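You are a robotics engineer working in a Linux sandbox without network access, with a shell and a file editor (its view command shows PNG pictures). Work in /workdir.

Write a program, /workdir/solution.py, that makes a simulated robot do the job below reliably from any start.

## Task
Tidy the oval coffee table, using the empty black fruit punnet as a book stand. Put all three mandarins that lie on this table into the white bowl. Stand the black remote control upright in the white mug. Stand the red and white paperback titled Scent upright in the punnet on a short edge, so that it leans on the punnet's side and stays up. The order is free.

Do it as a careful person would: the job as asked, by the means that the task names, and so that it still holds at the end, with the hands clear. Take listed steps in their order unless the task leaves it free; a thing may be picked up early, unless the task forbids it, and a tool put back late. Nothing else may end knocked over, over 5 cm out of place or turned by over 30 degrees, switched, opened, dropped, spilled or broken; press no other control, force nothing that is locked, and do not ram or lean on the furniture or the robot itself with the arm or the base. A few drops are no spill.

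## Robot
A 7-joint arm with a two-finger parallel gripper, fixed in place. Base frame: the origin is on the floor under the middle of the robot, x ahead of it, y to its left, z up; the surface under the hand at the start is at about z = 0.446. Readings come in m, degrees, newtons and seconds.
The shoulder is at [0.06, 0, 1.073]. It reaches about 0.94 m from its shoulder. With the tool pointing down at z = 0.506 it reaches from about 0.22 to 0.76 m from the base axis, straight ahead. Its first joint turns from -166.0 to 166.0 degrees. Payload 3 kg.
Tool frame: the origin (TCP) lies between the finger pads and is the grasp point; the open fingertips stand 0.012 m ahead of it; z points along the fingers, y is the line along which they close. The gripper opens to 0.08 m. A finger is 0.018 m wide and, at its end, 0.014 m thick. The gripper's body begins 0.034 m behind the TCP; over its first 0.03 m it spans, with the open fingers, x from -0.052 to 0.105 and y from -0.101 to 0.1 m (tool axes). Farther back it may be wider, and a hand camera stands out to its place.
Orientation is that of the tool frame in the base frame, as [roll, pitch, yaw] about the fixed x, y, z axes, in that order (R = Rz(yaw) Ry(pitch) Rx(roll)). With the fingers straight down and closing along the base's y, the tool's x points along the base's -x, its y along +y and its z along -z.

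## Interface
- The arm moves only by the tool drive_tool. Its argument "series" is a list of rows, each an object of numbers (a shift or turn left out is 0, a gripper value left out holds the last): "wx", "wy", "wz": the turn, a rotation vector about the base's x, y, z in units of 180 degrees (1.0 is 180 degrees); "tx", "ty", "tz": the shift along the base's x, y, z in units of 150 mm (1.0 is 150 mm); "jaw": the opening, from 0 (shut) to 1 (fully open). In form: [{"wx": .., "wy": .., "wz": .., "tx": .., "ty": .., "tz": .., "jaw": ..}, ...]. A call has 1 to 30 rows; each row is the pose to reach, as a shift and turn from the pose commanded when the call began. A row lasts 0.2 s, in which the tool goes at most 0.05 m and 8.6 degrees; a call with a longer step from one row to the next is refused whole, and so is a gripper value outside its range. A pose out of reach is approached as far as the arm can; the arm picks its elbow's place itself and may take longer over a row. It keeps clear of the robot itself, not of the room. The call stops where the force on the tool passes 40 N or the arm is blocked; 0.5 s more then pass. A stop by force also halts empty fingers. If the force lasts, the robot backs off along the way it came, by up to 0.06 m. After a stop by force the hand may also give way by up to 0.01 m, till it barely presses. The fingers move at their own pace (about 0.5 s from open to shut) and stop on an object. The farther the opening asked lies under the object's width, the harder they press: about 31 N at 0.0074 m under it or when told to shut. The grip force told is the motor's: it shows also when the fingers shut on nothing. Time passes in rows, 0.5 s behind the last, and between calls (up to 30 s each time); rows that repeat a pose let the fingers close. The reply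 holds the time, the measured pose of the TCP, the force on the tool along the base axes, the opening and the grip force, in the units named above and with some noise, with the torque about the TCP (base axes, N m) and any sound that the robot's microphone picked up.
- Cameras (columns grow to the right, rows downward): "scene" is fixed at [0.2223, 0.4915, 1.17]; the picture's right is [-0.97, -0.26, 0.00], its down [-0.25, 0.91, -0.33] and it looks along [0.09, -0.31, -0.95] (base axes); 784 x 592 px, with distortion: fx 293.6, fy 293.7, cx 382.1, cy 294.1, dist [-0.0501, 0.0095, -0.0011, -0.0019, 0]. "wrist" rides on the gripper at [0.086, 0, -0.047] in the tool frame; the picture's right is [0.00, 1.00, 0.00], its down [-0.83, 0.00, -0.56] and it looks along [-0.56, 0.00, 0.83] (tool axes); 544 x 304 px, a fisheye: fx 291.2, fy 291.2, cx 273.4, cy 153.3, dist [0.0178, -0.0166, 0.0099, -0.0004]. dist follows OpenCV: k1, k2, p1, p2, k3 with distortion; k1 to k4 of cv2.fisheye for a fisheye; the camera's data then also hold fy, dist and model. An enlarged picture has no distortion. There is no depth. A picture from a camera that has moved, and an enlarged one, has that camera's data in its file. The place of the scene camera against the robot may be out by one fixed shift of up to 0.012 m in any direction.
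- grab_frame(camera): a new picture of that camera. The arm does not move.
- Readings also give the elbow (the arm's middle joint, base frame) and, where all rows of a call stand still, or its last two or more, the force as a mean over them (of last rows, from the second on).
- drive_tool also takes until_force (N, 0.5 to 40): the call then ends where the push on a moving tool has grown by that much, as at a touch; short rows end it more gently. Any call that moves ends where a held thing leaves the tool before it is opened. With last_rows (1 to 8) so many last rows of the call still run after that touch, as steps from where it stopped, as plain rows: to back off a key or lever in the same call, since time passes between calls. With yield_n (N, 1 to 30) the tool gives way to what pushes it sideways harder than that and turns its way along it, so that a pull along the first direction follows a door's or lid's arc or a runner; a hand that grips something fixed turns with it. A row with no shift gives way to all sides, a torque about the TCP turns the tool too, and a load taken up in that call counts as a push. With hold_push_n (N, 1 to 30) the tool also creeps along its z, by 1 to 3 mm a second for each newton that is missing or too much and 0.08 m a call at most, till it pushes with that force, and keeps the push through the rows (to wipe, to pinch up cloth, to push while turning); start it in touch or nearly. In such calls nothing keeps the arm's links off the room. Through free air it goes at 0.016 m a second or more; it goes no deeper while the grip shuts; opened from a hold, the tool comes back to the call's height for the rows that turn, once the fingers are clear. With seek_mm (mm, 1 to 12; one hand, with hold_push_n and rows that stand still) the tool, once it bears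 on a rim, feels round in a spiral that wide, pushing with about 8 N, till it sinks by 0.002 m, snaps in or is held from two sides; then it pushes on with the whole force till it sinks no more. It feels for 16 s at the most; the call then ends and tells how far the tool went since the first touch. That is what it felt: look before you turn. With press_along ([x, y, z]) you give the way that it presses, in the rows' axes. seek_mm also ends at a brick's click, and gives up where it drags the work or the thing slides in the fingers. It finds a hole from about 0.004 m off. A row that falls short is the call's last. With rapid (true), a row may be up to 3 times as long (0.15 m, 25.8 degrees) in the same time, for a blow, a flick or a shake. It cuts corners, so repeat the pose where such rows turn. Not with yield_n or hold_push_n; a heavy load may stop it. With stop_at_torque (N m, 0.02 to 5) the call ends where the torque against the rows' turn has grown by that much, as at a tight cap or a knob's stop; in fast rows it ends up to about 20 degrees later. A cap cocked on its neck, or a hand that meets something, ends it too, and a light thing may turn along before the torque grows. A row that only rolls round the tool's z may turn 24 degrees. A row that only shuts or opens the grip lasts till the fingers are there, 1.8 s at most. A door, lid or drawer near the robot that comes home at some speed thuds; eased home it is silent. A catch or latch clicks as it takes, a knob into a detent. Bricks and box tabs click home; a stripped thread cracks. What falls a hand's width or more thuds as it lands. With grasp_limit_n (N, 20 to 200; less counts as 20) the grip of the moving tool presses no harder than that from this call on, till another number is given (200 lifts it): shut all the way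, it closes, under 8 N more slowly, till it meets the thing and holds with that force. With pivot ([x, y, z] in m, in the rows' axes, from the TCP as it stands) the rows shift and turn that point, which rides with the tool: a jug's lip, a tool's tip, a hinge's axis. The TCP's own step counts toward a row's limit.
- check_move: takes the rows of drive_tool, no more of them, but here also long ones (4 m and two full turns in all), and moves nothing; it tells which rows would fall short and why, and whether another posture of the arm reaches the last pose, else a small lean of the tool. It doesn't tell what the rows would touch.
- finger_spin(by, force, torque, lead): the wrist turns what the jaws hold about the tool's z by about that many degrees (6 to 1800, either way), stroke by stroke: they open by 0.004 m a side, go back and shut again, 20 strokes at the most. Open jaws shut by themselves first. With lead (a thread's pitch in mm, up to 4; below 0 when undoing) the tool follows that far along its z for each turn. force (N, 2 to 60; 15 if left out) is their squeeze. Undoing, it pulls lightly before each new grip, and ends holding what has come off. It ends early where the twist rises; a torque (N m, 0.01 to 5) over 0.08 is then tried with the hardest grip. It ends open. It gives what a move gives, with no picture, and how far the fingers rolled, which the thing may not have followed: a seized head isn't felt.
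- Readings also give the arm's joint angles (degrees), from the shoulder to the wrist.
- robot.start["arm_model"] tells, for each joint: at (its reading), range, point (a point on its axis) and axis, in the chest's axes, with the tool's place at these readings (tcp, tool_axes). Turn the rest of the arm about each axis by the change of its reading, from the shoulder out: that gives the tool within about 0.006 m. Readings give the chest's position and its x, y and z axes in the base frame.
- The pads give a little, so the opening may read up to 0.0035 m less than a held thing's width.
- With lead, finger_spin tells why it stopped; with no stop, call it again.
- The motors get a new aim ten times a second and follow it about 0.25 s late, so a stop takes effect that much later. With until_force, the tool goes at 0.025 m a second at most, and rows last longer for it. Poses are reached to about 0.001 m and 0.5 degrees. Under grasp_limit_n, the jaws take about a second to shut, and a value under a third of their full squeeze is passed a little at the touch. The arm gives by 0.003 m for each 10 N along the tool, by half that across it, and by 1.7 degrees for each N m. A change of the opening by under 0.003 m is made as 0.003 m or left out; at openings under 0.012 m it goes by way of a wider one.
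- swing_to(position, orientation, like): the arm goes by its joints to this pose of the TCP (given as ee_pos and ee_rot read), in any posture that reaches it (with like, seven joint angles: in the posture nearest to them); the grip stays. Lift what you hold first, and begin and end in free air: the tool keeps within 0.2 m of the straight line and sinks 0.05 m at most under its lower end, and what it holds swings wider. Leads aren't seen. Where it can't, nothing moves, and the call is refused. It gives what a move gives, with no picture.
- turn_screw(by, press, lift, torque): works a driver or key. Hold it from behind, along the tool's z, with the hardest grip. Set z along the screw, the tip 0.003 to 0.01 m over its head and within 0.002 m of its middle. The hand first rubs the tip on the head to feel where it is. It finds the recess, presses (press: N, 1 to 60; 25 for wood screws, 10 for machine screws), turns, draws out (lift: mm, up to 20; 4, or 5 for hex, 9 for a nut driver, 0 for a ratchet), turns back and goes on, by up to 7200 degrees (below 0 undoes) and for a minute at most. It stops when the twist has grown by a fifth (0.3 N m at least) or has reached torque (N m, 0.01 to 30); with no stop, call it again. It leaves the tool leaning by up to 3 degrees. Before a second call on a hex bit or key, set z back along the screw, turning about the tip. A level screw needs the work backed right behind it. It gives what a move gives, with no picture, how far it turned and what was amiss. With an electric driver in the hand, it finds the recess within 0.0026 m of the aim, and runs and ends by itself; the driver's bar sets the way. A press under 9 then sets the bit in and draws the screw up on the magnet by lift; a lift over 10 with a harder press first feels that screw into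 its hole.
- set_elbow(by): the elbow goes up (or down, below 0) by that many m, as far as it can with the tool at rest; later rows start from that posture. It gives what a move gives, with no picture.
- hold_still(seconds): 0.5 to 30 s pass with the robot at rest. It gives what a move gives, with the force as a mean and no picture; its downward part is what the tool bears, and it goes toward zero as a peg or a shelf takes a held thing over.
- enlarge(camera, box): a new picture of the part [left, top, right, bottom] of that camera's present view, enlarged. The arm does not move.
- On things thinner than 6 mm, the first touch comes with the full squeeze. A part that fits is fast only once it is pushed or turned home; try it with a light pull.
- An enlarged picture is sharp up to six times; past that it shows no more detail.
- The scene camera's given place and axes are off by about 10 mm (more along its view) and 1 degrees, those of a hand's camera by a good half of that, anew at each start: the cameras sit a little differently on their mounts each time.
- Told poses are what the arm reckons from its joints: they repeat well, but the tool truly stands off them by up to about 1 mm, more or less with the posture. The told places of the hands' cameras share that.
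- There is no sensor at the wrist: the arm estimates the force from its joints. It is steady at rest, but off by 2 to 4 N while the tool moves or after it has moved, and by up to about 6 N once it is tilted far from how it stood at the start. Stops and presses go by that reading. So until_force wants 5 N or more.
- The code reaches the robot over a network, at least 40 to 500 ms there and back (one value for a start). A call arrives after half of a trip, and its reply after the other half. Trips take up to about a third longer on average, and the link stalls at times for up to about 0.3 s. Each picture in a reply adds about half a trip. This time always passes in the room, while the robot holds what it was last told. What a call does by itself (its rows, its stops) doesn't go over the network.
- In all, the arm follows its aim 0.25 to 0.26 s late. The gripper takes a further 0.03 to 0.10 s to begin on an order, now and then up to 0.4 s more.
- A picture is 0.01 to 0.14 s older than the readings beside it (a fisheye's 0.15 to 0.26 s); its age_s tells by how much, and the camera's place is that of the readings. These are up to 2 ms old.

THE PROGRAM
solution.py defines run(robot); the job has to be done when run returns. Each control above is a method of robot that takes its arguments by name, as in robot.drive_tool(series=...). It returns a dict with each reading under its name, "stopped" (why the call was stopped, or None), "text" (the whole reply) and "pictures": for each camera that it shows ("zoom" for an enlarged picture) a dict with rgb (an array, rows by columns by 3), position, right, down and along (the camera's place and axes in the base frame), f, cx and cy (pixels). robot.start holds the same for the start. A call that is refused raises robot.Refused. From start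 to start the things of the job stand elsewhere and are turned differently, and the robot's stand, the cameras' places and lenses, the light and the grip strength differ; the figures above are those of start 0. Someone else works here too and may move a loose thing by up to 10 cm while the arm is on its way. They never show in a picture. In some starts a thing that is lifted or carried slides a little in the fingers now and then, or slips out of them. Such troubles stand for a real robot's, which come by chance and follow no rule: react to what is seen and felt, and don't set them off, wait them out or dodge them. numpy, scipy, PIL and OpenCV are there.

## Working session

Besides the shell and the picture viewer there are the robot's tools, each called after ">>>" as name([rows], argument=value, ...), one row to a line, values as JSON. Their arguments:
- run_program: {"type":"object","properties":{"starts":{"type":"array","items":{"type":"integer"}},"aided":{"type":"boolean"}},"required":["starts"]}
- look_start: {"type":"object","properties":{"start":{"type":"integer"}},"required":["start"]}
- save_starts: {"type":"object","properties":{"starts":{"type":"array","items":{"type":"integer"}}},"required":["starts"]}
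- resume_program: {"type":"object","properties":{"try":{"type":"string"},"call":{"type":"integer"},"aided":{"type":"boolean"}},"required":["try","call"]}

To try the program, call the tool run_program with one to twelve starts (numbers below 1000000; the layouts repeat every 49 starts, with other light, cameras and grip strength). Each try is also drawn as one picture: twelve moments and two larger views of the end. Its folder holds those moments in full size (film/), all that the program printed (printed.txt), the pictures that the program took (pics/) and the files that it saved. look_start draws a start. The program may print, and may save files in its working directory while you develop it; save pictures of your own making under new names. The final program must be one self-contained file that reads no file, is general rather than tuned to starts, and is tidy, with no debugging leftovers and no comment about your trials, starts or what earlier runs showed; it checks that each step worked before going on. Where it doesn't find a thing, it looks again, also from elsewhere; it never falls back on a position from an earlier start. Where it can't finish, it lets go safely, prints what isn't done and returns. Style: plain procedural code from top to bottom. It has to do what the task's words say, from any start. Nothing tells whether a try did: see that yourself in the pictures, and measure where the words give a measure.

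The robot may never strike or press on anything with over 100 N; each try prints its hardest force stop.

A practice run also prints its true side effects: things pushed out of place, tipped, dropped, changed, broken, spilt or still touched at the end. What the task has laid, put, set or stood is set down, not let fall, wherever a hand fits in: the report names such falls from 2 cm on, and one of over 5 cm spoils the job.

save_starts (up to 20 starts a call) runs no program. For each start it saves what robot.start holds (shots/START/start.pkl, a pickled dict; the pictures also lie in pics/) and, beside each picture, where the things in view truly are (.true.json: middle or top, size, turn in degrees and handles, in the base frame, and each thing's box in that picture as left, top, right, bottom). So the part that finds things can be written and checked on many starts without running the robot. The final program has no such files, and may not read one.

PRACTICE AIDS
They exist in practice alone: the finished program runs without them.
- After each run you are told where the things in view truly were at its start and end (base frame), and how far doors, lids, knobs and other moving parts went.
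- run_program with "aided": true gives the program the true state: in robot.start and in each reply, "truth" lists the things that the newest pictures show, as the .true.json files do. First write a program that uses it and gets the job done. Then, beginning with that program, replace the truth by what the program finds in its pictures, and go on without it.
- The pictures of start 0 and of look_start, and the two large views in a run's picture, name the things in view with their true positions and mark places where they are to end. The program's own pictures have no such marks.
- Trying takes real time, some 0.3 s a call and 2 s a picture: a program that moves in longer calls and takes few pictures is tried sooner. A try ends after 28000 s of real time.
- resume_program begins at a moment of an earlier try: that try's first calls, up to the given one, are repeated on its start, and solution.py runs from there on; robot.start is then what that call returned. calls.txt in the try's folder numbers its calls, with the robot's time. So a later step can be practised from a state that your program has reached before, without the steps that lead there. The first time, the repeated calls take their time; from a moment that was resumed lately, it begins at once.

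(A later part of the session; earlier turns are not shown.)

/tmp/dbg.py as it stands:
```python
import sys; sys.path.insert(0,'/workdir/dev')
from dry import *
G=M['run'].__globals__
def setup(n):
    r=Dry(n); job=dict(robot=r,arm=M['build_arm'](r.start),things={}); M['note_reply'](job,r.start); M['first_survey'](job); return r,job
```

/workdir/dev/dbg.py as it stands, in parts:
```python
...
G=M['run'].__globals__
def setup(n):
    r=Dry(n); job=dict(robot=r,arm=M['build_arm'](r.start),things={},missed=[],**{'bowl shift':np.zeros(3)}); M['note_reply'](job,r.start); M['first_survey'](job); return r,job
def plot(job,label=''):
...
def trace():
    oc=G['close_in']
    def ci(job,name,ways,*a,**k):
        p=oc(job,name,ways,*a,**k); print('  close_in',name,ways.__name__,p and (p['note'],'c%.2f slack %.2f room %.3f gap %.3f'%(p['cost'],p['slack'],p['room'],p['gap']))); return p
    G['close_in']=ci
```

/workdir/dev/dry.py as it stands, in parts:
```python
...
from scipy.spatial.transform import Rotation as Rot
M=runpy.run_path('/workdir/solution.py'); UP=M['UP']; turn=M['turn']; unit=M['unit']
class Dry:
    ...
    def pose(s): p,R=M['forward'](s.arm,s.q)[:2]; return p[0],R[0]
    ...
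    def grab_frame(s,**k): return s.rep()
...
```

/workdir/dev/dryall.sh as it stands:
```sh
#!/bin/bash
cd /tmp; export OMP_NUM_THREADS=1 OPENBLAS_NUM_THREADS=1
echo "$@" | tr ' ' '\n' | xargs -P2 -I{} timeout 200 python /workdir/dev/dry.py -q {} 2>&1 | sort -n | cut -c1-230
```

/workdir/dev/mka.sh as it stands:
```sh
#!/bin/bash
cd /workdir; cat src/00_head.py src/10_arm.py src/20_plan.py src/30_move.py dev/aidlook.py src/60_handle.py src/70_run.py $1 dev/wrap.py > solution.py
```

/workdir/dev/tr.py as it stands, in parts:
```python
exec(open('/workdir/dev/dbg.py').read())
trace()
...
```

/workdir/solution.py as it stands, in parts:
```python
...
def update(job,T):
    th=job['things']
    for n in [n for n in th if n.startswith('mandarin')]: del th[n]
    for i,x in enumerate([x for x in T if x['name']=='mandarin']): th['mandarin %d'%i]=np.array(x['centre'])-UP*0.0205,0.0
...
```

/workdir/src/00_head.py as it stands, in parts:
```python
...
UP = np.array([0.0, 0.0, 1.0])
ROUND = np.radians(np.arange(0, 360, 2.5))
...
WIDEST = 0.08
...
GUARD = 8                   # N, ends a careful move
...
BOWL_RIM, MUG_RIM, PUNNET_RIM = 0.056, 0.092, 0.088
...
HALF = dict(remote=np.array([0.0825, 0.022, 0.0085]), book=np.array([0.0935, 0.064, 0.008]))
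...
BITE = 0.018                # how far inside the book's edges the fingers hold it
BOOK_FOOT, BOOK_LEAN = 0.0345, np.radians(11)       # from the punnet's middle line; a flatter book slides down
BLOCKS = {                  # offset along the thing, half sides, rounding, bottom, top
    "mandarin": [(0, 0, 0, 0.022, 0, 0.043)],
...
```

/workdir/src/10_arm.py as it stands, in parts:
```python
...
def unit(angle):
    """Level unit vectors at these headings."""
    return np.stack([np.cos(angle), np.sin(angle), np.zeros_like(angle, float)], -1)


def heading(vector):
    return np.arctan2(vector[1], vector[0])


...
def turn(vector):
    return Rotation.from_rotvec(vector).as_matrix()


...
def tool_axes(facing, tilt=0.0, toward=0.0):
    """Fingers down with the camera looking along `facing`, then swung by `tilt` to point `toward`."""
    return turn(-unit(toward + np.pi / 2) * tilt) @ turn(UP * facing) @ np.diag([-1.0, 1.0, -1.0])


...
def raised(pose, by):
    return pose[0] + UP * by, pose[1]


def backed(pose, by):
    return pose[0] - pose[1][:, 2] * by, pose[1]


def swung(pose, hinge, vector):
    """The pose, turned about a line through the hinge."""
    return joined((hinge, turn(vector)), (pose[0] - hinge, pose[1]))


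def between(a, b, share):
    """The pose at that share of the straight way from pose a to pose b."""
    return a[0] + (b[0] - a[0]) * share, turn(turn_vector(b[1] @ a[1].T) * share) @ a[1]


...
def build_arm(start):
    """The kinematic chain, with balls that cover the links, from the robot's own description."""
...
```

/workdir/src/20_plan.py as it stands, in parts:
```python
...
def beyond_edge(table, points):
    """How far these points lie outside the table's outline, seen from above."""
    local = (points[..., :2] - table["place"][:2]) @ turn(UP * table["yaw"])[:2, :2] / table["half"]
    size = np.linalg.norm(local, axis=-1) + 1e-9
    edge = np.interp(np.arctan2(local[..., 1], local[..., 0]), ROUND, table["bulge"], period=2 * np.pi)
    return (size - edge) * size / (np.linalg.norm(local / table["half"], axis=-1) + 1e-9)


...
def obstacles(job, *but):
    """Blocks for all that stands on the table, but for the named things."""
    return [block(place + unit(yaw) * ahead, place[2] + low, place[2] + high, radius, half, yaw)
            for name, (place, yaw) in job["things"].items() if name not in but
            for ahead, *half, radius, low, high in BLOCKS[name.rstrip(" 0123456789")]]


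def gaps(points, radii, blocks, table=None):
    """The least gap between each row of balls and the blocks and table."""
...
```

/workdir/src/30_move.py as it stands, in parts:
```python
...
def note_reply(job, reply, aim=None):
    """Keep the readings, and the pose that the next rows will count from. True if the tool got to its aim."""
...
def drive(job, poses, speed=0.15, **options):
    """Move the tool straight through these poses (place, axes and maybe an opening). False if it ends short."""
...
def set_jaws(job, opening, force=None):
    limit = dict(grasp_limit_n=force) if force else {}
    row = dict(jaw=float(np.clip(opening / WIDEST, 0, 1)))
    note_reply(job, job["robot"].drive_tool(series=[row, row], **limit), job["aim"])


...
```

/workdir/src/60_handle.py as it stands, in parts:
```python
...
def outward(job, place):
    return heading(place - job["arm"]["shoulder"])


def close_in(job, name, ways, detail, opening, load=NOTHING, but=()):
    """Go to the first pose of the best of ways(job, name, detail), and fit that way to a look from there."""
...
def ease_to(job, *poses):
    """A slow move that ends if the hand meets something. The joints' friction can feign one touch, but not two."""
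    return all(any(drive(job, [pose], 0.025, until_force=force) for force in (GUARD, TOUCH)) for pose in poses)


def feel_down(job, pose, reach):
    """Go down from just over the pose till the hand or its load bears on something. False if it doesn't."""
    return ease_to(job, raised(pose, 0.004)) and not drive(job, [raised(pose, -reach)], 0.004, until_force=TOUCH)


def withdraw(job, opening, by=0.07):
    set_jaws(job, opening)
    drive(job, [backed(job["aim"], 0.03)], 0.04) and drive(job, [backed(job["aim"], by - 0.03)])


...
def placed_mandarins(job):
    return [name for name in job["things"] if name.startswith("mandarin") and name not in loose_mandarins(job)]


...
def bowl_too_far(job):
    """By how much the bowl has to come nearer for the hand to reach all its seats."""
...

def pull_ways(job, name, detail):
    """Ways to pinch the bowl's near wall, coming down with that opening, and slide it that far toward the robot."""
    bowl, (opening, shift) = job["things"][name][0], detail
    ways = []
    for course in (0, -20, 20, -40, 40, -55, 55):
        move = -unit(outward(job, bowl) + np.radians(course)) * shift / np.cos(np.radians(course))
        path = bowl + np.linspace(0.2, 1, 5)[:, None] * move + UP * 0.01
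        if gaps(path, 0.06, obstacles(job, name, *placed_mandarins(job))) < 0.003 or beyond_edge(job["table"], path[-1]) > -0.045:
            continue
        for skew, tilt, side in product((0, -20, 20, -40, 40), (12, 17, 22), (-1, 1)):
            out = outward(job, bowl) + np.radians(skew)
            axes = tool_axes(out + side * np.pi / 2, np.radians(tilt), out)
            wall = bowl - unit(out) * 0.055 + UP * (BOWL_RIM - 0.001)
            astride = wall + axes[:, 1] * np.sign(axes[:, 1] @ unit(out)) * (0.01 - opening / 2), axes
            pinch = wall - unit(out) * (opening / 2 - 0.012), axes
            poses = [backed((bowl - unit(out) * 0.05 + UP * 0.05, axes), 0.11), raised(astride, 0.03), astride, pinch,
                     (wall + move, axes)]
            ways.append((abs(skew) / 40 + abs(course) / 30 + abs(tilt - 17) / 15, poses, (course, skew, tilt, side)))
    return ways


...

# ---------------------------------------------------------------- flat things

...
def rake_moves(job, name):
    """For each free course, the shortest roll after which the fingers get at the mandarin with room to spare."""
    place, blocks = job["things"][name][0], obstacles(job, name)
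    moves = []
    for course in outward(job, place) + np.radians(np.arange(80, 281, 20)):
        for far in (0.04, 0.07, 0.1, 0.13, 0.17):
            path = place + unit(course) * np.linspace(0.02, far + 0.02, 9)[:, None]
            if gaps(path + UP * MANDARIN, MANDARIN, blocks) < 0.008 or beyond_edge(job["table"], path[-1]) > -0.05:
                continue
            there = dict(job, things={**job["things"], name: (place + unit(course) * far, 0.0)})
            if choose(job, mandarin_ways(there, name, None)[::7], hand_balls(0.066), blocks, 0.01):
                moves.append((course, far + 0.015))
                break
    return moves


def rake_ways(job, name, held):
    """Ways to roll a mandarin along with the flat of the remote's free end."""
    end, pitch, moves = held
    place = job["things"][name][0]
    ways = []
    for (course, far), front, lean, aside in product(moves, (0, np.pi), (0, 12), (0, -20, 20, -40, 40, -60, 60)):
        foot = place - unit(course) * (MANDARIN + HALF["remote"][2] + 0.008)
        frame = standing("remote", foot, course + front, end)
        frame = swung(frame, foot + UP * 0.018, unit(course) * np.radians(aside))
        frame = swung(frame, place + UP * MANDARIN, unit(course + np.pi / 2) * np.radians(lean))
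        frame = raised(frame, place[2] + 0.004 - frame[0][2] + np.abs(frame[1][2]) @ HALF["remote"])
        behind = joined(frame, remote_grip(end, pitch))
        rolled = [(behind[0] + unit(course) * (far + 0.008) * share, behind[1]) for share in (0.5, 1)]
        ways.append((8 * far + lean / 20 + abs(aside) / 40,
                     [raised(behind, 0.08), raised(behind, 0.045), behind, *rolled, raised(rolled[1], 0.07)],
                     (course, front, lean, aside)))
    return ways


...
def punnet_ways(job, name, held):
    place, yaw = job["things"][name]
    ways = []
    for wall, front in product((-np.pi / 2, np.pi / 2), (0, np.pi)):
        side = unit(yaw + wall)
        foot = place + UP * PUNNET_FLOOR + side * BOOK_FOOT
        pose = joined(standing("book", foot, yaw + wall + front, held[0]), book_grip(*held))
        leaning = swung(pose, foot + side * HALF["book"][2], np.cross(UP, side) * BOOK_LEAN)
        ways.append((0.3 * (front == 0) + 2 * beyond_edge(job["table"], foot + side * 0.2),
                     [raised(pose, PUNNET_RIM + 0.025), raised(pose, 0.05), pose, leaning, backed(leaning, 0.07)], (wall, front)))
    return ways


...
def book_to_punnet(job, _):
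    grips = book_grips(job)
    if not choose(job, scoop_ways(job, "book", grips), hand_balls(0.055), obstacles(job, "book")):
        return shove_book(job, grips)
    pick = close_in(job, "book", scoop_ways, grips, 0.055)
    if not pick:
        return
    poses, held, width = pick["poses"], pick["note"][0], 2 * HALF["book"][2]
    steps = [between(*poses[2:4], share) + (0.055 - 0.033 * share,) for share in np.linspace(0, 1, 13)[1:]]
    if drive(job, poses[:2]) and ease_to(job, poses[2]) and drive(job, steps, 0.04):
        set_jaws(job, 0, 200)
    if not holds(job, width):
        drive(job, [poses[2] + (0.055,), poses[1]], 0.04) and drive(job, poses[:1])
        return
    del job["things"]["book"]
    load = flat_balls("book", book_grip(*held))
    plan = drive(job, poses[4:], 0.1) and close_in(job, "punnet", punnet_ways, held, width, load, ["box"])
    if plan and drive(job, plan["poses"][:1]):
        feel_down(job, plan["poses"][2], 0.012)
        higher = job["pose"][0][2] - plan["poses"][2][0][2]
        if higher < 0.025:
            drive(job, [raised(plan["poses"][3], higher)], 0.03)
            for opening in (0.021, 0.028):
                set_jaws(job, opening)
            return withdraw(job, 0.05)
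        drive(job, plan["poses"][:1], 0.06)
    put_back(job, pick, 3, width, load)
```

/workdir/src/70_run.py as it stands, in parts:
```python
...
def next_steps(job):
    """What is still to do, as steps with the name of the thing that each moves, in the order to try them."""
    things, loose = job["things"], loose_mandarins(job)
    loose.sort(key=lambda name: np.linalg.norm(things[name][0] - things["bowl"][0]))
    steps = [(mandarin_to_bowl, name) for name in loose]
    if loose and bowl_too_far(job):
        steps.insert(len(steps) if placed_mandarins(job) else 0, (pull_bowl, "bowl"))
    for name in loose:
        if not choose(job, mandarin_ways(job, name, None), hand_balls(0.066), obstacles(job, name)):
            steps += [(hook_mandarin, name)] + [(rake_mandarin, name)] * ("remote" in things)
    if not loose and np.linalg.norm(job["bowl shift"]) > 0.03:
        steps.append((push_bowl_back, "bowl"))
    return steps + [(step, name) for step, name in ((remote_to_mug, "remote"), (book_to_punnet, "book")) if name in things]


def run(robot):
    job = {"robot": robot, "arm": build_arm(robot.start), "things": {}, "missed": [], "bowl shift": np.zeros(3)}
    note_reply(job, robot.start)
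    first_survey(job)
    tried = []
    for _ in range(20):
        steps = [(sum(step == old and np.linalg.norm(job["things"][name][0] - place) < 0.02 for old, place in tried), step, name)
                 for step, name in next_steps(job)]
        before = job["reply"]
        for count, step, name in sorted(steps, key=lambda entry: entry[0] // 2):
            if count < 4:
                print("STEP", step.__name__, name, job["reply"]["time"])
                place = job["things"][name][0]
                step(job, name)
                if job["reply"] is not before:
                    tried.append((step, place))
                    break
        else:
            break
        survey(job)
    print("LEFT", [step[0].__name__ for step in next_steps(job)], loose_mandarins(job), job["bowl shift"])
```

View /workdir/runs/023_start371/film.png

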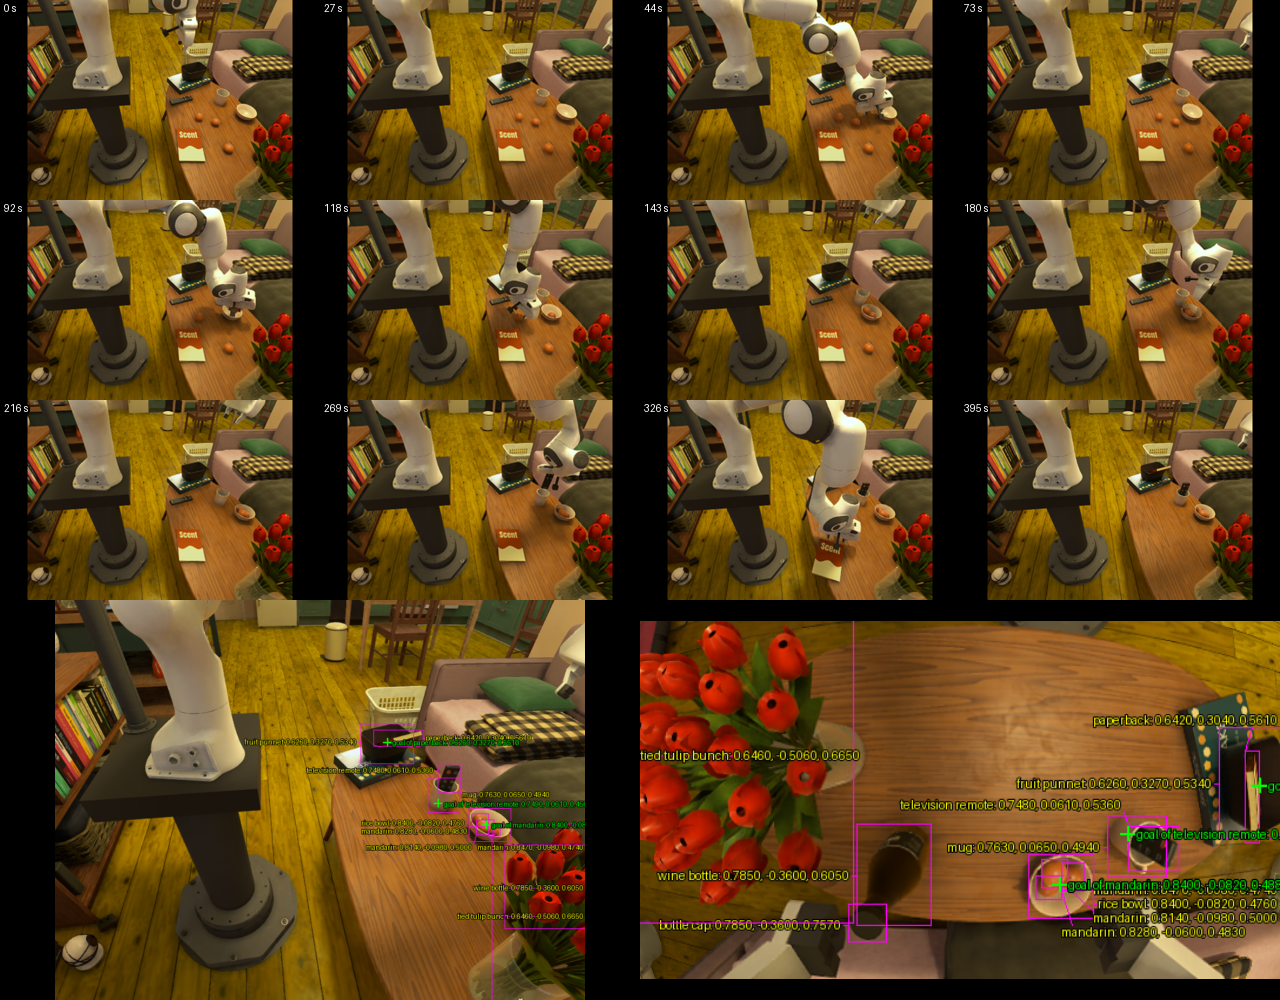

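```bash
cd /workdir && cat src/00_head.py src/10_arm.py src/20_plan.py src/30_move.py > solution.py && cat >> solution.py <<'E'
def run(robot):
    job=dict(robot=robot,things={},missed=[]); note_reply(job,robot.start)
    def st(t):
        r=robot.grab_frame(camera='scene'); T={x['name']:x for x in r['truth']}; b,p=T['paperback'],T['fruit punnet']
        d=(np.array(b['centre'])-p['centre'])@turn(UP*np.radians(p['yaw'])); h=(job['pose'][0]-p['centre'])@turn(UP*np.radians(p['yaw']))
        print(t,(d*1000).round(),b['tilt'],b['foot_top_z'],p['centre'],p['yaw'],p['tilt'],(h*1000).round(),job['reply']['ft_force'])
    st('0')
    for o in (0.021,0.028,0.05): set_jaws(job,o); st(o)
    for k in range(3): drive(job,[backed(job['aim'],0.012)],0.04); st('back')
    for k in range(3): robot.hold_still(seconds=3); st('wait')
E
```

```text
(no output)
```

>>> resume_program(try="023_start371", call=232, aided=true)

```text
start 371: the program ran to its end; ended at 399 s after 19 calls; force stops 0; side effects: mandarin was let fall 3 cm into its place; picture: runs/024_start371/film.png
truly, at the start (base frame, m): mandarin middle [0.643, -0.115, 0.468], turned -89.0 degrees; rice bowl middle [0.854, -0.08, 0.476], turned 153.0 degrees; mandarin middle [0.64, -0.286, 0.468], turned -74.0 degrees; television remote middle [0.488, 0.104, 0.457], turned -78.0 degrees; mug middle [0.763, 0.065, 0.494], turned 15.0 degrees; paperback middle [0.447, -0.233, 0.456], turned -98.0 degrees; fruit punnet middle [0.632, 0.325, 0.534], turned -163.0 degrees; mandarin middle [0.555, -0.066, 0.468], turned 39.0 degrees; remote volume down button middle [0.489, 0.115, 0.467], slid to -0.0 (shut 0.0, open 0.002); remote channel down button middle [0.494, 0.094, 0.467], slid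 to -0.0 (shut 0.0, open 0.002); remote volume up button middle [0.513, 0.12, 0.467], slid to -0.0 (shut 0.0, open 0.002); remote channel up button middle [0.517, 0.099, 0.467], slid to -0.0 (shut 0.0, open 0.002); remote power button middle [0.548, 0.128, 0.467], slid to -0.0 (shut 0.0, open 0.002); remote mute button middle [0.553, 0.107, 0.467], slid to -0.0 (shut 0.0, open 0.002); cake box middle [0.599, 0.305, 0.469], turned -159.0 degrees
truly, at the end (base frame, m): mandarin middle [0.847, -0.098, 0.474], turned -52.0 degrees; rice bowl middle [0.84, -0.082, 0.476], turned 155.0 degrees; mandarin middle [0.814, -0.098, 0.5], turned 135.0 degrees; television remote middle [0.748, 0.061, 0.536], turned -15.0 degrees; mug middle [0.763, 0.065, 0.494], turned 15.0 degrees; paperback middle [0.636, 0.323, 0.561], turned -74.0 degrees; fruit punnet middle [0.624, 0.347, 0.534], turned -164.0 degrees; mandarin middle [0.828, -0.06, 0.483], turned 64.0 degrees; cake box middle [0.599, 0.305, 0.469], turned -159.0 degrees; remote power button middle [0.734, 0.053, 0.6], slid to -0.0 (shut 0.0, open 0.002); remote mute button middle [0.756, 0.048, 0.6], slid to -0.0 (shut 0.0, open 0.002); remote volume up button middle [0.734, 0.053, 0.564], slid to -0.0 (shut 0.0, open 0.002); remote volume down button middle [0.734, 0.053, 0.54], slid to -0.0 (shut 0.0, open 0.002); remote channel up button middle [0.756, 0.048, 0.564], slid to -0.0 (shut 0.0, open 0.002); remote channel down button middle [0.756, 0.048, 0.54], slid to -0.0 (shut 0.0, open 0.002)
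truly, parts that move: remote volume down button slides from 0 (shut) to 2 (open) mm: -0 at the start, -0 to -0 on the way, -0 at the end; remote channel down button slides from 0 (shut) to 2 (open) mm: -0 at the start, -0 to -0 on the way, -0 at the end; remote volume up button slides from 0 (shut) to 2 (open) mm: -0 at the start, -0 to -0 on the way, -0 at the end; remote channel up button slides from 0 (shut) to 2 (open) mm: -0 at the start, -0 to -0 on the way, -0 at the end; remote power button slides from 0 (shut) to 2 (open) mm: -0 at the start, -0 to -0 on the way, -0 at the end; remote mute button slides from 0 (shut) to 2 (open) mm: -0 at the start, -0 to -0 on the way, -0 at the end
0 [ 0. 49. 55.] 79 [0.494, 0.683] [0.632, 0.325, 0.534] -163.0 0 [ 47.  66. 140.] [0.4, 1.1, -2.4]
0.021 [-1. 51. 53.] 78 [0.494, 0.68] [0.632, 0.325, 0.534] -163.0 0 [ 46.  67. 140.] [0.4, 0.7, 0.9]
0.028 [-2. 52. 53.] 77 [0.494, 0.68] [0.632, 0.325, 0.534] -163.0 0 [ 46.  67. 140.] [0.3, 0.8, 0.8]
0.05 [-2. 50. 50.] 68 [0.494, 0.673] [0.632, 0.325, 0.534] -163.0 0 [ 46.  67. 140.] [0.3, 0.5, 0.8]
back [-2. 50. 49.] 67 [0.494, 0.673] [0.632, 0.325, 0.534] -163.0 0 [ 49.  69. 151.] [0.2, 2.6, 0.3]
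back [-5. 26. 27.] 40 [0.494, 0.627] [0.624, 0.347, 0.534] -164.0 0 [ 49.  96. 163.] [1.3, 2.9, -4.0]
back [-5. 26. 27.] 40 [0.494, 0.627] [0.624, 0.347, 0.534] -164.0 0 [ 52.  98. 174.] [0.1, 0.4, -2.4]
wait [-5. 26. 27.] 40 [0.494, 0.627] [0.624, 0.347, 0.534] -164.0 0 [ 52.  98. 174.] [0.1, 0.4, -2.4]
wait [-5. 26. 27.] 40 [0.494, 0.627] [0.624, 0.347, 0.534] -164.0 0 [ 52.  98. 174.] [0.1, 0.4, -2.4]
wait [-5. 26. 27.] 40 [0.494, 0.627] [0.624, 0.347, 0.534] -164.0 0 [ 52.  98. 174.] [0.1, 0.4, -2.4]
```

```bash
cd /workdir && cat src/00_head.py src/10_arm.py src/20_plan.py src/30_move.py src/60_handle.py > solution.py && cat >> solution.py <<'E'
def run(robot):
    job=dict(robot=robot,things={},missed=[]); note_reply(job,robot.start); S={}
    def st(t):
        r=robot.grab_frame(camera='scene'); T={x['name']:x for x in r['truth']}; b,p=T['paperback'],T['fruit punnet']
        d=(np.array(b['centre'])-p['centre'])@turn(UP*np.radians(p['yaw'])); a=np.radians(90-b['tilt']); S.update(b=b,p=p)
        print(t,(d*1000).round(),b['tilt'],'corner %.1f'%(d[1]*1000-93.5*abs(np.sin(a))+8*np.cos(a)),b['foot_top_z'],p['centre'],p['yaw'],p['tilt'],job['reply']['ft_force'])
    st('0'); side=unit(np.radians(S['p']['yaw']+90)); low=raised(job['aim'],0.494-S['b']['foot_top_z'][0])
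    feel_down(job,(low[0]-side*0.004,low[1]),0.01); st('down')
    drive(job,[raised(job['aim'],0.002)],0.02); st('up')
    for k in range(5): drive(job,[(job['aim'][0]+side*0.003,job['aim'][1])],0.01); st('side')
    hinge=np.array(S['b']['centre'])-UP*0.0935+side*0.008; p0=job['aim']
    for a in (5,7,9): drive(job,[swung(p0,hinge,np.cross(UP,side)*np.radians(a))],0.02); st(a)
    for o in (0.021,0.028,0.05): set_jaws(job,o); st(o)
    drive(job,[backed(job['aim'],0.05)],0.04); st('back')
    robot.hold_still(seconds=20); st('wait')
E
```

```text
(no output)
```

>>> resume_program(try="023_start371", call=229, aided=true)

```text
start 371: the program ran to its end; ended at 417 s after 32 calls; force stops 0; side effects: mandarin was let fall 3 cm into its place; picture: runs/025_start371/film.png
truly, at the start (base frame, m): mandarin middle [0.643, -0.115, 0.468], turned -89.0 degrees; rice bowl middle [0.854, -0.08, 0.476], turned 153.0 degrees; mandarin middle [0.64, -0.286, 0.468], turned -74.0 degrees; television remote middle [0.488, 0.104, 0.457], turned -78.0 degrees; mug middle [0.763, 0.065, 0.494], turned 15.0 degrees; paperback middle [0.447, -0.233, 0.456], turned -98.0 degrees; fruit punnet middle [0.632, 0.325, 0.534], turned -163.0 degrees; mandarin middle [0.555, -0.066, 0.468], turned 39.0 degrees; remote volume down button middle [0.489, 0.115, 0.467], slid to -0.0 (shut 0.0, open 0.002); remote channel down button middle [0.494, 0.094, 0.467], slid to -0.0 (shut 0.0, open 0.002); remote volume up button middle [0.513, 0.12, 0.467], slid to -0.0 (shut 0.0, open 0.002); remote channel up button middle [0.517, 0.099, 0.467], slid to -0.0 (shut 0.0, open 0.002); remote power button middle [0.548, 0.128, 0.467], slid to -0.0 (shut 0.0,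 open 0.002); remote mute button middle [0.553, 0.107, 0.467], slid to -0.0 (shut 0.0, open 0.002); cake box middle [0.599, 0.305, 0.469], turned -159.0 degrees
truly, at the end (base frame, m): mandarin middle [0.847, -0.098, 0.474], turned -52.0 degrees; rice bowl middle [0.84, -0.082, 0.476], turned 155.0 degrees; mandarin middle [0.814, -0.098, 0.5], turned 135.0 degrees; television remote middle [0.748, 0.061, 0.536], turned -15.0 degrees; mug middle [0.763, 0.065, 0.494], turned 15.0 degrees; paperback middle [0.656, 0.268, 0.588], turned -72.0 degrees; fruit punnet middle [0.638, 0.318, 0.534], turned -162.0 degrees; mandarin middle [0.828, -0.06, 0.483], turned 64.0 degrees; remote power button middle [0.734, 0.053, 0.6], slid to -0.0 (shut 0.0, open 0.002); cake box middle [0.599, 0.305, 0.469], turned -159.0 degrees; remote mute button middle [0.756, 0.048, 0.6], slid to -0.0 (shut 0.0, open 0.002); remote volume up button middle [0.734, 0.053, 0.564], slid to -0.0 (shut 0.0, open 0.002); remote channel up button middle [0.756, 0.048, 0.564], slid to -0.0 (shut 0.0, open 0.002); remote volume down button middle [0.734, 0.053, 0.54], slid to -0.0 (shut 0.0, open 0.002); remote channel down button middle [0.756, 0.048, 0.54], slid to -0.0 (shut 0.0, open 0.002)
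truly, parts that move: remote volume down button slides from 0 (shut) to 2 (open) mm: -0 at the start, -0 to -0 on the way, -0 at the end; remote channel down button slides from 0 (shut) to 2 (open) mm: -0 at the start, -0 to -0 on the way, -0 at the end; remote volume up button slides from 0 (shut) to 2 (open) mm: -0 at the start, -0 to -0 on the way, -0 at the end; remote channel up button slides from 0 (shut) to 2 (open) mm: -0 at the start, -0 to -0 on the way, -0 at the end; remote power button slides from 0 (shut) to 2 (open) mm: -0 at the start, -0 to -0 on the way, -0 at the end; remote mute button slides from 0 (shut) to 2 (open) mm: -0 at the start, -0 to -0 on the way, -0 at the end
0 [ -1.  34. 155.] 90 corner 41.8 [0.594, 0.785] [0.632, 0.325, 0.534] -163.0 0 [3.7, 1.8, -2.8]
down [-0. 29. 55.] 90 corner 37.4 [0.494, 0.685] [0.632, 0.325, 0.534] -163.0 0 [2.5, 2.4, -0.3]
up [-0. 29. 56.] 90 corner 37.4 [0.495, 0.686] [0.632, 0.325, 0.534] -163.0 0 [1.6, 1.5, -2.9]
side [-1. 33. 57.] 90 corner 40.9 [0.495, 0.686] [0.632, 0.325, 0.534] -163.0 0 [1.3, 1.7, -2.2]
side [-1. 36. 57.] 90 corner 43.7 [0.496, 0.686] [0.632, 0.325, 0.534] -163.0 0 [0.6, 3.6, -2.4]
side [-1. 39. 57.] 90 corner 46.9 [0.496, 0.686] [0.632, 0.325, 0.534] -163.0 0 [-0.1, 3.3, -2.1]
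side [-1. 40. 57.] 90 corner 48.2 [0.496, 0.687] [0.632, 0.323, 0.534] -162.0 0 [0.6, 2.6, -1.2]
side [-1. 40. 57.] 90 corner 48.2 [0.496, 0.687] [0.633, 0.32, 0.534] -162.0 0 [0.5, 2.2, -3.0]
5 [-1. 46. 58.] 85 corner 46.3 [0.496, 0.687] [0.634, 0.318, 0.534] -163.0 0 [0.1, 2.7, -4.3]
7 [-2. 50. 58.] 83 corner 46.2 [0.496, 0.687] [0.634, 0.318, 0.534] -163.0 0 [0.5, 1.7, -3.5]
9 [-2. 52. 57.] 81 corner 45.1 [0.496, 0.687] [0.634, 0.317, 0.534] -163.0 0 [0.6, 2.0, -2.7]
0.021 [-2. 52. 54.] 81 corner 45.4 [0.494, 0.681] [0.638, 0.318, 0.534] -162.0 0 [0.6, 2.1, 0.8]
0.028 [-2. 53. 54.] 81 corner 46.4 [0.494, 0.681] [0.638, 0.318, 0.534] -162.0 0 [0.8, 2.1, 0.6]
0.05 [-2. 53. 54.] 81 corner 46.4 [0.494, 0.681] [0.638, 0.318, 0.534] -162.0 0 [0.8, 2.1, 0.5]
back [-2. 53. 54.] 81 corner 46.4 [0.494, 0.681] [0.638, 0.318, 0.534] -162.0 0 [0.0, 1.5, -0.3]
wait [-2. 53. 54.] 81 corner 46.4 [0.494, 0.681] [0.638, 0.318, 0.534] -162.0 0 [0.0, 1.5, -0.3]
```

```bash
cd /workdir && python - <<'E'
def sub(f,a,b):
    s=open(f).read(); assert s.count(a)==1,(f,a,s.count(a)); open(f,'w').write(s.replace(a,b))
f='src/60_handle.py'
s=open(f).read(); a=s.index('def pull_ways(job'); b=s.index('# ---------------------------------------------------------------- flat things')
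s=s[:a]+'''def free_goals(job, goals):
    """Those of these goals (cost, place) to which the bowl can slide in a straight line, each with its number."""
    blocks = obstacles(job, "bowl", *placed_mandarins(job))
    return [(i, cost, goal) for i, (cost, goal) in enumerate(goals) if beyond_edge(job["table"], goal) < -0.035
            and gaps(np.linspace(job["things"]["bowl"][0], goal, 6)[1:] + UP * 0.01, 0.06, blocks) > 0.002]


def pull_ways(job, name, detail):
    """Ways to pinch the bowl's near wall, coming down with that opening, and slide it to one of these goals."""
    bowl, (opening, goals) = job["things"][name][0], detail
    ways = []
    for (i, cost, goal), skew, tilt, side in product(free_goals(job, goals), range(-60, 61, 20), (12, 17, 22), (-1, 1)):
        out = outward(job, bowl) + np.radians(skew)
        axes = tool_axes(out + side * np.pi / 2, np.radians(tilt), out)
        wall = bowl - unit(out) * 0.055 + UP * (BOWL_RIM - 0.001)
        astride = wall + axes[:, 1] * np.sign(axes[:, 1] @ unit(out)) * (0.01 - opening / 2), axes
        pinch = wall - unit(out) * (opening / 2 - 0.012), axes
        hover = backed((bowl - unit(out) * 0.05 + UP * 0.05, axes), 0.11)
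        crowded = max(-gaps((wall + unit(out) * 0.012)[None], 0.01, obstacles(job, name)), 0)
        ways.append((cost + abs(skew) / 40 + abs(tilt - 17) / 15 + 200 * crowded,
                     [hover, raised(astride, 0.03), astride, pinch, (wall + goal - bowl, axes)], (i, skew, tilt, side)))
    return ways


def slide_bowl(job, goals):
    """Slide the bowl by its wall to the best of these goals. False if there is no way."""
    for opening in (0.024, 0.05, WIDEST):
        plan = close_in(job, "bowl", pull_ways, (opening, goals), opening, but=placed_mandarins(job))
        if plan:
            break
    else:
        return False
    if drive(job, plan["poses"][:2]) and ease_to(job, plan["poses"][2]):
        steps = [between(*plan["poses"][2:4], share) + (opening + (0.016 - opening) * share,) for share in np.linspace(0, 1, 9)[1:]]
        drive(job, steps, 0.03) and set_jaws(job, 0, 20)
        if 0.001 < job["opening"] < 0.008:
            drive(job, plan["poses"][4:], 0.025, until_force=2 * GUARD)
    withdraw(job, max(job["opening"], 0.022))
    return True


def pull_bowl(job, name):
    bowl, shift = job["things"][name][0], bowl_too_far(job) + 0.004
    slide_bowl(job, [(2 * abs(skew), bowl - unit(outward(job, bowl) + skew) * shift / np.cos(skew))
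                     for skew in np.radians((0, -20, 20, -40, 40, -55, 55))])


def push_ways(job, name, goals):
    """Ways to push the bowl to one of these goals, with the edges of both fingers or with the back of one."""
    bowl = job["things"][name][0]
    ways = []
    for (i, cost, goal), tilt, facing in product(free_goals(job, goals), (0, 10, 20, 30), (0, 90, 180, 270)):
        course = heading(goal - bowl)
        axes = tool_axes(course + np.radians(facing), np.radians(tilt), course)
        finger = axes[:, 1] * np.round(axes[:, 1] @ unit(course)) * 0.032
        behind = UP * 0.052 - unit(course) * 0.066 - finger
        begin = bowl + behind - unit(course) * 0.008, axes
        hover = backed((bowl + UP * 0.05 - unit(course) * 0.03, axes), 0.13)
        ways.append((cost + abs(tilt - 15) / 20 + facing % 180 / 120,
                     [hover, backed(begin, 0.04), begin, (goal + behind, axes)], (i, tilt, facing)))
    return ways


def return_bowl(job, name):
    """Bring the bowl back to where it stood, or else to a place in line with that from where it can be pushed there."""
    home = job["bowl home"]
    near = [(0, home)] + [(60 * far, home + unit(angle) * far) for far in (0.012, 0.026) for angle in ROUND[::12]]
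    in_line = [(10 * far, home - unit(outward(job, home)) * far) for far in (0.04, 0.07, 0.1, 0.13)]
    for goals in (near, [goal for goal in in_line if np.linalg.norm(goal[1] - job["things"][name][0]) > 0.015]):
        plan = close_in(job, name, push_ways, goals, 0.05, but=placed_mandarins(job))
        if plan:
            drive(job, plan["poses"][:2]) and ease_to(job, *plan["poses"][2:])
            back = job["aim"][0] + unit(heading(plan["poses"][2][0] - plan["poses"][3][0])) * 0.015, job["aim"][1]
            drive(job, [back], 0.04) and drive(job, [backed(back, 0.07)])
        if plan or slide_bowl(job, goals):
            return


'''+s[b:]
open(f,'w').write(s)
sub(f,'''        leaning = swung(pose, foot + side * HALF["book"][2], np.cross(UP, side) * BOOK_LEAN)
''','''        at_wall = pose[0] + side * BOOK_SLIDE, pose[1]
        leaning = swung(at_wall, foot + side * (BOOK_SLIDE + HALF["book"][2]), np.cross(UP, side) * BOOK_LEAN)
''')
sub(f,'raised(pose, 0.05), pose, leaning, backed(leaning, 0.07)], (wall, front)))','raised(pose, 0.05), pose, at_wall, leaning, backed(leaning, 0.07)],\n                     (wall, front)))')
sub(f,'''            drive(job, [raised(plan["poses"][3], higher)], 0.03)
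''','''            lifted = [raised(pose, higher + 0.003) for pose in plan["poses"][2:5]]
            drive(job, lifted + [raised(lifted[-1], -0.002)], 0.02)
''')
sub(f,'''    poses, held, width = pick["poses"], pick["note"][0], 2 * HALF["book"][2]
    steps = [between(*poses[2:4], share) + (0.055 - 0.033 * share,) for share in np.linspace(0, 1, 13)[1:]]
''','''    poses, (held, pitch), width = pick["poses"], pick["note"], 2 * HALF["book"][2]
    bow = 2 * np.linalg.norm(poses[3][0] - poses[2][0]) * np.tan(pitch / 4)
    steps = [backed(between(*poses[2:4], share), bow * share * (1 - share)) + (0.055 - 0.033 * share,)
             for share in np.linspace(0, 1, 13)[1:]]
''')
sub('src/00_head.py','''BOOK_FOOT, BOOK_LEAN = 0.0345, np.radians(11)       # from the punnet's middle line; a flatter book slides down
''','''BOOK_FOOT = 0.033           # from the punnet's middle line, where the book is let down
BOOK_SLIDE = 0.009          # from there its foot goes right up to the wall, for a flatter book slides down
BOOK_LEAN = np.radians(8.5)
''')
f='src/70_run.py'
sub(f,'''np.linalg.norm(job["bowl shift"]) > 0.03:
        steps.append((push_bowl_back, "bowl"))''','''np.linalg.norm(things["bowl"][0] - job["bowl home"]) > 0.036:
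        steps.append((return_bowl, "bowl"))''')
sub(f,'''{"robot": robot, "arm": build_arm(robot.start), "things": {}, "missed": [], "bowl shift": np.zeros(3)}''','dict(robot=robot, arm=build_arm(robot.start), things={}, missed=[])')
sub(f,'''    tried = []
''','''    job["bowl home"], tried = job["things"]["bowl"][0], []
''')
sub(f,'job["bowl shift"])','job["things"]["bowl"][0] - job["bowl home"])')
sub('dev/dbg.py',",**{'bowl shift':np.zeros(3)})",")")
E
bash dev/mka.sh; cat > /tmp/a.py <<'E'
exec(open('/workdir/dev/dbg.py').read())
r,job=setup(24); del job['things']['mandarin 1'],job['things']['mandarin 2']; name='mandarin 0'
moves=M['rake_moves'](job,name); print(np.degrees(M['outward'](job,job['things'][name][0])),[(round(np.degrees(a)),b) for a,b in moves])
for end in (1,-1):
  for pitch in (42,48,55,63,72,80):
    balls=M['hand_balls'](0.06,M['flat_balls']('remote',M['remote_grip'](end,pitch)))
    for but in ((),('tulips',),('bottle',),('bowl',)):
        p=M['choose'](job,M['rake_ways'](job,name,(end,pitch,moves)),balls,M['obstacles'](job,name,'remote',*but),0.007)
        if p and end>0: print(end,pitch,but,p['note'],p['cost'],p['room'],p['gap'],p['slack'])
cv2.imwrite('/workdir/view/a.jpg',plot(job))
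E
python /tmp/a.py
```

```text
26.060167817443272 [(166, 0.115), (186, 0.115), (206, 0.115), (226, 0.14500000000000002)]
1 42 () (np.float64(3.9454942360253087), 0, 0, 40) 4.546267162840867 0.05592150151557601 0.008909203349065649 2.257879994727041e-05
1 42 ('tulips',) (np.float64(3.9454942360253087), 0, 0, 40) 4.546267162840867 0.05592150151557601 0.008909203349065649 2.257879994727041e-05
1 42 ('bottle',) (np.float64(2.898296684828711), 0, 0, 0) 2.3328050763594628 0.05467837624387259 0.037891256907771516 0.0
1 42 ('bowl',) (np.float64(3.9454942360253087), 0, 0, 40) 3.8369470884219554 0.055921501515576705 0.02073120458937933 2.2578799961925355e-05
1 48 ('bottle',) (np.float64(2.898296684828711), 0, 0, 0) 2.319713963782697 0.05596442295866533 0.027877128270068406 0.0
1 55 () (np.float64(3.5964283856264427), 0, 12, 20) 5.517612704223424 0.024028946920685426 0.008324917122862534 0.0
1 55 ('tulips',) (np.float64(3.5964283856264427), 0, 12, 20) 5.517612704223424 0.024028946920685426 0.008324917122862534 0.0
1 55 ('bottle',) (np.float64(2.898296684828711), 0, 12, -20) 3.4655549085989725 0.023908131856083092 0.025703100407633676 0.21025028624644682
1 55 ('bowl',) (np.float64(3.5964283856264427), 0, 12, 20) 5.517612704223424 0.024028946920685426 0.008324917122862534 0.0
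1 63 ('bottle',) (np.float64(3.247362535227577), 0, 12, 0) 3.5745799377089362 0.023923183185975777 0.031338157238328244 0.08345073527921598
1 63 ('bowl',) (np.float64(3.9454942360253087), 0, 12, 40) 5.521228526664737 0.024296296886868046 0.02057110732515276 0.0
1 72 ('bottle',) (np.float64(2.898296684828711), 0, 0, -20) 3.809888590919395 0.02391354531932348 0.01575319508393759 0.12213171951897772
1 80 ('bottle',) (np.float64(2.898296684828711), 0, 0, -40) 4.057873008962927 0.02841340786053126 0.021653725069878678 0.06990961279241015
```

```bash
cd /workdir && python - <<'E'
def sub(f,a,b):
    s=open(f).read(); assert s.count(a)==1,(f,a,s.count(a)); open(f,'w').write(s.replace(a,b))
f='src/60_handle.py'
sub(f,'''    """For each free course, the shortest roll after which the fingers get at the mandarin with room to spare."""''','''    """For each free course (cost, course, length), the shortest roll into the fingers' reach, and a first part of it."""''')
sub(f,'''                moves.append((course, far + 0.015))
''','''                moves += [(8 * far, course, far + 0.015)] + [(8 * far + 1.5, course, 0.045)] * (far > 0.04)
''')
sub(f,'for (course, far), front, lean, aside in product(moves, (0, np.pi), (0, 12), (0, -20, 20, -40, 40, -60, 60)):','for (cost, course, far), front, lean, aside in product(moves, (0, np.pi), (0, -12, 12), range(-60, 61, 15)):')
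sub(f,'ways.append((8 * far + lean / 20 +','ways.append((cost + abs(lean) / 20 +')
sub(f,'(course, front, lean, aside)))','(course, far, front, lean, aside)))')
E
bash dev/mka.sh; cat > /tmp/a.py <<'E'
exec(open('/workdir/dev/dbg.py').read())
r,job=setup(24); del job['things']['mandarin 1'],job['things']['mandarin 2']; name='mandarin 0'
moves=M['rake_moves'](job,name); g=[]
for end in (1,-1):
  for pitch in (42,48,55,63,72,80):
    balls=M['hand_balls'](0.06,M['flat_balls']('remote',M['remote_grip'](end,pitch)))
    p=M['choose'](job,M['rake_ways'](job,name,(end,pitch,moves)),balls,M['obstacles'](job,name,'remote'),0.007)
    if p: print(end,pitch,np.array(p['note']),np.array([p['cost'],p['room'],p['gap'],p['slack']])); g.append((p['cost'],end,pitch))
trace()
oc=G['choose']
def ch(job,o,*a,**k):
    p=oc(job,o,*a,**k); print(' choose',len(o),p and (p['note'],p['cost'])); return p
G['choose']=ch
M['turn_remote'](job,[(4.5,1,42),(5.5,1,55)])
E
python /tmp/a.py
```

```text
1 42 [ 3.596  0.115  0.    12.    30.   ] [3.639 0.056 0.024 0.   ]
1 48 [ 3.247  0.045  0.    12.    15.   ] [5.333 0.056 0.014 0.   ]
-1 42 [ 3.596  0.115  0.    12.    30.   ] [3.639 0.056 0.024 0.   ]
-1 48 [ 3.247  0.045  0.    12.    15.   ] [5.333 0.056 0.014 0.   ]
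 choose 590 (16, np.float64(6.033655982827628))
 choose 450 (((0, 0), 3.141592653589793, 0, 0, 0), np.float64(0.5222864740017299))
 choose 1 (((0, 0), 3.141592653589793, 0, 0, 0), np.float64(0.3194989892000395))
  close_in remote slide_ways (((0, 0), 3.141592653589793, 0, 0, 0), 'c0.32 slack 0.29 room 0.070 gap 0.023')
```

```bash
cd /workdir && python - <<'E'
def sub(f,a,b):
    s=open(f).read(); assert s.count(a)==1,(f,a,s.count(a)); open(f,'w').write(s.replace(a,b))
f='src/60_handle.py'
sub(f,'(0, -12, 12), range(-60, 61, 15))','(0, 9, 18), range(-60, 61, 10))')
sub(f,'abs(lean) / 20','lean / 15')
f='src/70_run.py'
sub(f,'''    return steps + [(step, name) for step, name in ((remote_to_mug, "remote"), (book_to_punnet, "book")) if name in things]''','''    flat = [(step, name) for step, name in ((remote_to_mug, "remote"), (book_to_punnet, "book")) if name in things]
    return steps + (flat[::-1] if loose else flat)''')
E
bash dev/mka.sh; cp solution.py /tmp/sol_mock.py; sed -i "s#runpy.run_path('/workdir/solution.py')#runpy.run_path(__import__('os').environ.get('SOL','/workdir/solution.py'))#" dev/dry.py; sed -i 's/-P2/-P${P:-2}/; s/timeout 200/timeout 400/' dev/dryall.sh
(SOL=/tmp/sol_mock.py P=1 nohup bash dev/dryall.sh $(seq 0 48) > /tmp/dryall.txt 2>&1 &)
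cat dev/tab3.py dev/tab5.py
```

```text
from cal import *
from scipy.optimize import minimize
def ortho(v,x,G,im):
    A=v['A']@turn(x[3:6]); p=v['pos']+v['A']@x[:3]; q=((G-p)@A@v['K'].T).astype(np.float32); uv=q[...,:2]/np.maximum(q[...,2:],1e-3)
    return cv2.remap(im,uv,None,cv2.INTER_LINEAR),cv2.remap(v['mask'],uv,None,cv2.INTER_NEAREST)>0
D=[];N0=float(sys.argv[1]);NS=float(sys.argv[2])
for s in (1,2,3,4):
    d=pickle.load(open(f'/workdir/runs/015_start{s}/survey.pkl','rb')); V=[mkview(l['pic']) for l in d['log'][1:]]
    x=calib(V)[0]
    p=get(d['T'],'fruit punnet')[0]; a=np.radians(p['yaw']+71); u=np.array([np.cos(a),np.sin(a),0]); w=np.array([-u[1],u[0],0]); c=np.array([*p['centre'][:2],d['z']])
    for v in V: v['L']=np.log(v['rgb'].astype(np.float32)+16)
    D.append((V,x,c,u,w))
    G=c+0.47*u+0.045*w+np.arange(-0.6,0.6,0.003)[None,:,None]*u-np.arange(-0.3,0.3,0.003)[:,None,None]*w; sc=[]
    zs=np.arange(-0.02,0.021,0.001)
    for dz in zs[:1]:
        H=[]
        for v in V:
            o,m=ortho(v,x,G+[0,0,dz],cv2.GaussianBlur(v['L'].mean(2),(0,0),0.8)); g=o-cv2.GaussianBlur(o,(0,0),2); g/=np.sqrt(cv2.GaussianBlur(g*g,(0,0),3)+1e-5); H.append(g*cv2.erode(m.astype(np.uint8),np.ones((7,7))))
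        H=np.array(H); sc.append([(h.sum(0)**2-(h*h).sum(0)).mean() for h in (H,H[:5])])
    print(s,'height err mm',zs[np.argmax(sc,0)]*1000)
t=np.linspace(0,2*np.pi,240,endpoint=False)
def score(q,dl,DD):
    cu,cv_,yaw,a,b,n=q; e=2/n; P=np.c_[a*np.sign(np.cos(t))*abs(np.cos(t))**e,b*np.sign(np.sin(t))*abs(np.sin(t))**e]; T=np.roll(P,-1,0)-np.roll(P,1,0); N=np.c_[T[:,1],-T[:,0]]; N/=np.linalg.norm(N,axis=1,keepdims=True)
    R=np.array([[np.cos(yaw),np.sin(yaw)],[-np.sin(yaw),np.cos(yaw)]]); tot=0
    for V,x,c,u,w in DD:
        G=c+(np.array([P-N*dl,P+N*dl])@R+[cu,cv_])@np.array([u,w])
        for v in V:
            o,m=ortho(v,x,G,v['L']); dd=np.linalg.norm(o[0]-o[1],axis=1); tot+=(dd/(dd+0.2)*m.all(0)).sum()
    return -tot
for DD in [D,D[2:3],D[3:]]:
  q=np.array([0.52,0.04,0.055,0.56,0.285,N0])
  for dl in (0.005,0.003,0.002):
    r=minimize(score,q,(dl,DD),method='Nelder-Mead',options=dict(initial_simplex=np.vstack([q,q+np.diag([1,1,2,1,1,NS])*dl]),maxfev=500)); q=r.x
  print(q.round(4),r.fun)

  if len(DD)==4: Q=q
ims=[]
for V,x,c,u,w in D[2:]:
    G=c+Q[0]*u+Q[1]*w+np.arange(-0.72,0.72,0.001)[None,:,None]*u-np.arange(-0.34,0.34,0.001)[:,None,None]*w
    O=[ortho(v,x,G,v['rgb'].astype(np.float32)) for v in V[:5]]
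    med=np.nan_to_num(np.nanmedian(np.array([np.where(m[...,None],o,np.nan) for o,m in O]),0)); im=np.clip(med*1.3,0,255).astype(np.uint8)[:,:,::-1].copy()
    cv2.ellipse(im,(720,340),(int(Q[3]*1000),int(Q[4]*1000)),-np.degrees(Q[2]),0,360,(255,255,0),1); ims.append(im)
cv2.imwrite('/workdir/view/a.jpg',mont(ims,1))
from cal import *
from scipy.optimize import minimize
def ortho(v,x,G,im):
    A=v['A']@turn(x[3:6]); p=v['pos']+v['A']@x[:3]; q=((G-p)@A@v['K'].T).astype(np.float32); uv=q[...,:2]/np.maximum(q[...,2:],1e-3)
    return cv2.remap(im,uv,None,cv2.INTER_LINEAR),cv2.remap(v['mask'],uv,None,cv2.INTER_NEAREST)>0
D=[];N0=float(sys.argv[1]);NS=float(sys.argv[2])
for s in (1,2,3,4):
    d=pickle.load(open(f'/workdir/runs/015_start{s}/survey.pkl','rb')); V=[mkview(l['pic']) for l in d['log'][1:]]
    x=calib(V)[0]
    p=get(d['T'],'fruit punnet')[0]; a=np.radians(p['yaw']+71); u=np.array([np.cos(a),np.sin(a),0]); w=np.array([-u[1],u[0],0]); c=np.array([*p['centre'][:2],d['z']])
    for v in V: v['L']=np.log(v['rgb'].astype(np.float32)+16)
    D.append((V,x,c,u,w))
    G=c+0.47*u+0.045*w+np.arange(-0.6,0.6,0.003)[None,:,None]*u-np.arange(-0.3,0.3,0.003)[:,None,None]*w; sc=[]
    zs=np.arange(-0.02,0.021,0.001)
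    for dz in zs[:1]:
        H=[]
        for v in V:
            o,m=ortho(v,x,G+[0,0,dz],cv2.GaussianBlur(v['L'].mean(2),(0,0),0.8)); g=o-cv2.GaussianBlur(o,(0,0),2); g/=np.sqrt(cv2.GaussianBlur(g*g,(0,0),3)+1e-5); H.append(g*cv2.erode(m.astype(np.uint8),np.ones((7,7))))
        H=np.array(H); sc.append([(h.sum(0)**2-(h*h).sum(0)).mean() for h in (H,H[:5])])
    print(s,'height err mm',zs[np.argmax(sc,0)]*1000)

t=np.radians(np.arange(0,360,2)); yaw=0.08; R=np.array([[np.cos(yaw),np.sin(yaw)],[-np.sin(yaw),np.cos(yaw)]])
P=np.c_[0.585*np.cos(t),0.29*np.sin(t)]; N=np.c_[np.cos(t)/0.585,np.sin(t)/0.29]; N/=np.linalg.norm(N,axis=1,keepdims=True); off=np.arange(-0.05,0.05,0.001)
E=0
for V,x,c,u,w in D:
    G=c+((P[None]+N[None]*off[:,None,None])@R+[0.495,0.038])@np.array([u,w]); num=0;den=0
    for v in V:
        o,m=ortho(v,x,G,v['L']); o=cv2.GaussianBlur(o,(0,0),0.7); dd=np.linalg.norm(o[4:]-o[:-4],axis=2); mm=m[4:]&m[:-4]; num=num+dd/(dd+0.2)*mm; den=den+mm
    E=E+num/(den+0.5)
E=E/4; off=off[2:-2]
acc=E[:,0].copy(); back=[]; pen=0.012*(np.arange(len(off))[:,None]-np.arange(len(off)))**2
for k in range(1,len(t)): m=acc[None]-pen; back.append(m.argmax(1)); acc=m.max(1)+E[:,k]
path=[acc.argmax()]
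for b in back[::-1]: path.insert(0,b[path[0]])
im=cv2.cvtColor(np.clip(E*400,0,255).astype(np.uint8),cv2.COLOR_GRAY2BGR); im=cv2.resize(im,None,fx=8,fy=4,interpolation=cv2.INTER_NEAREST)
for k,p in enumerate(path): cv2.circle(im,(k*8+4,p*4+2),1,(0,0,255),-1)
cv2.imwrite('/workdir/view/a.jpg',im); X=P+N*off[path][:,None]; np.save('/workdir/dev/outline.npy',X)
sel=~((t>np.radians(140))&(t<np.radians(222)))
def res(q,n):
    c,s=np.cos(q[2]),np.sin(q[2]); L=(X[sel]-q[:2])@np.array([[c,-s],[s,c]]); e=n or q[5]; r=((abs(L)/q[3:5])**e).sum(1)**(1/e); return (r-1)*np.linalg.norm(L,axis=1)
for n in (2,None):
    r=least_squares(res,[0,0,0,0.585,0.285,2.2],args=(n,),loss='soft_l1',f_scale=0.002); print(r.x.round(4),(r.fun[::5]*1000).round())
```

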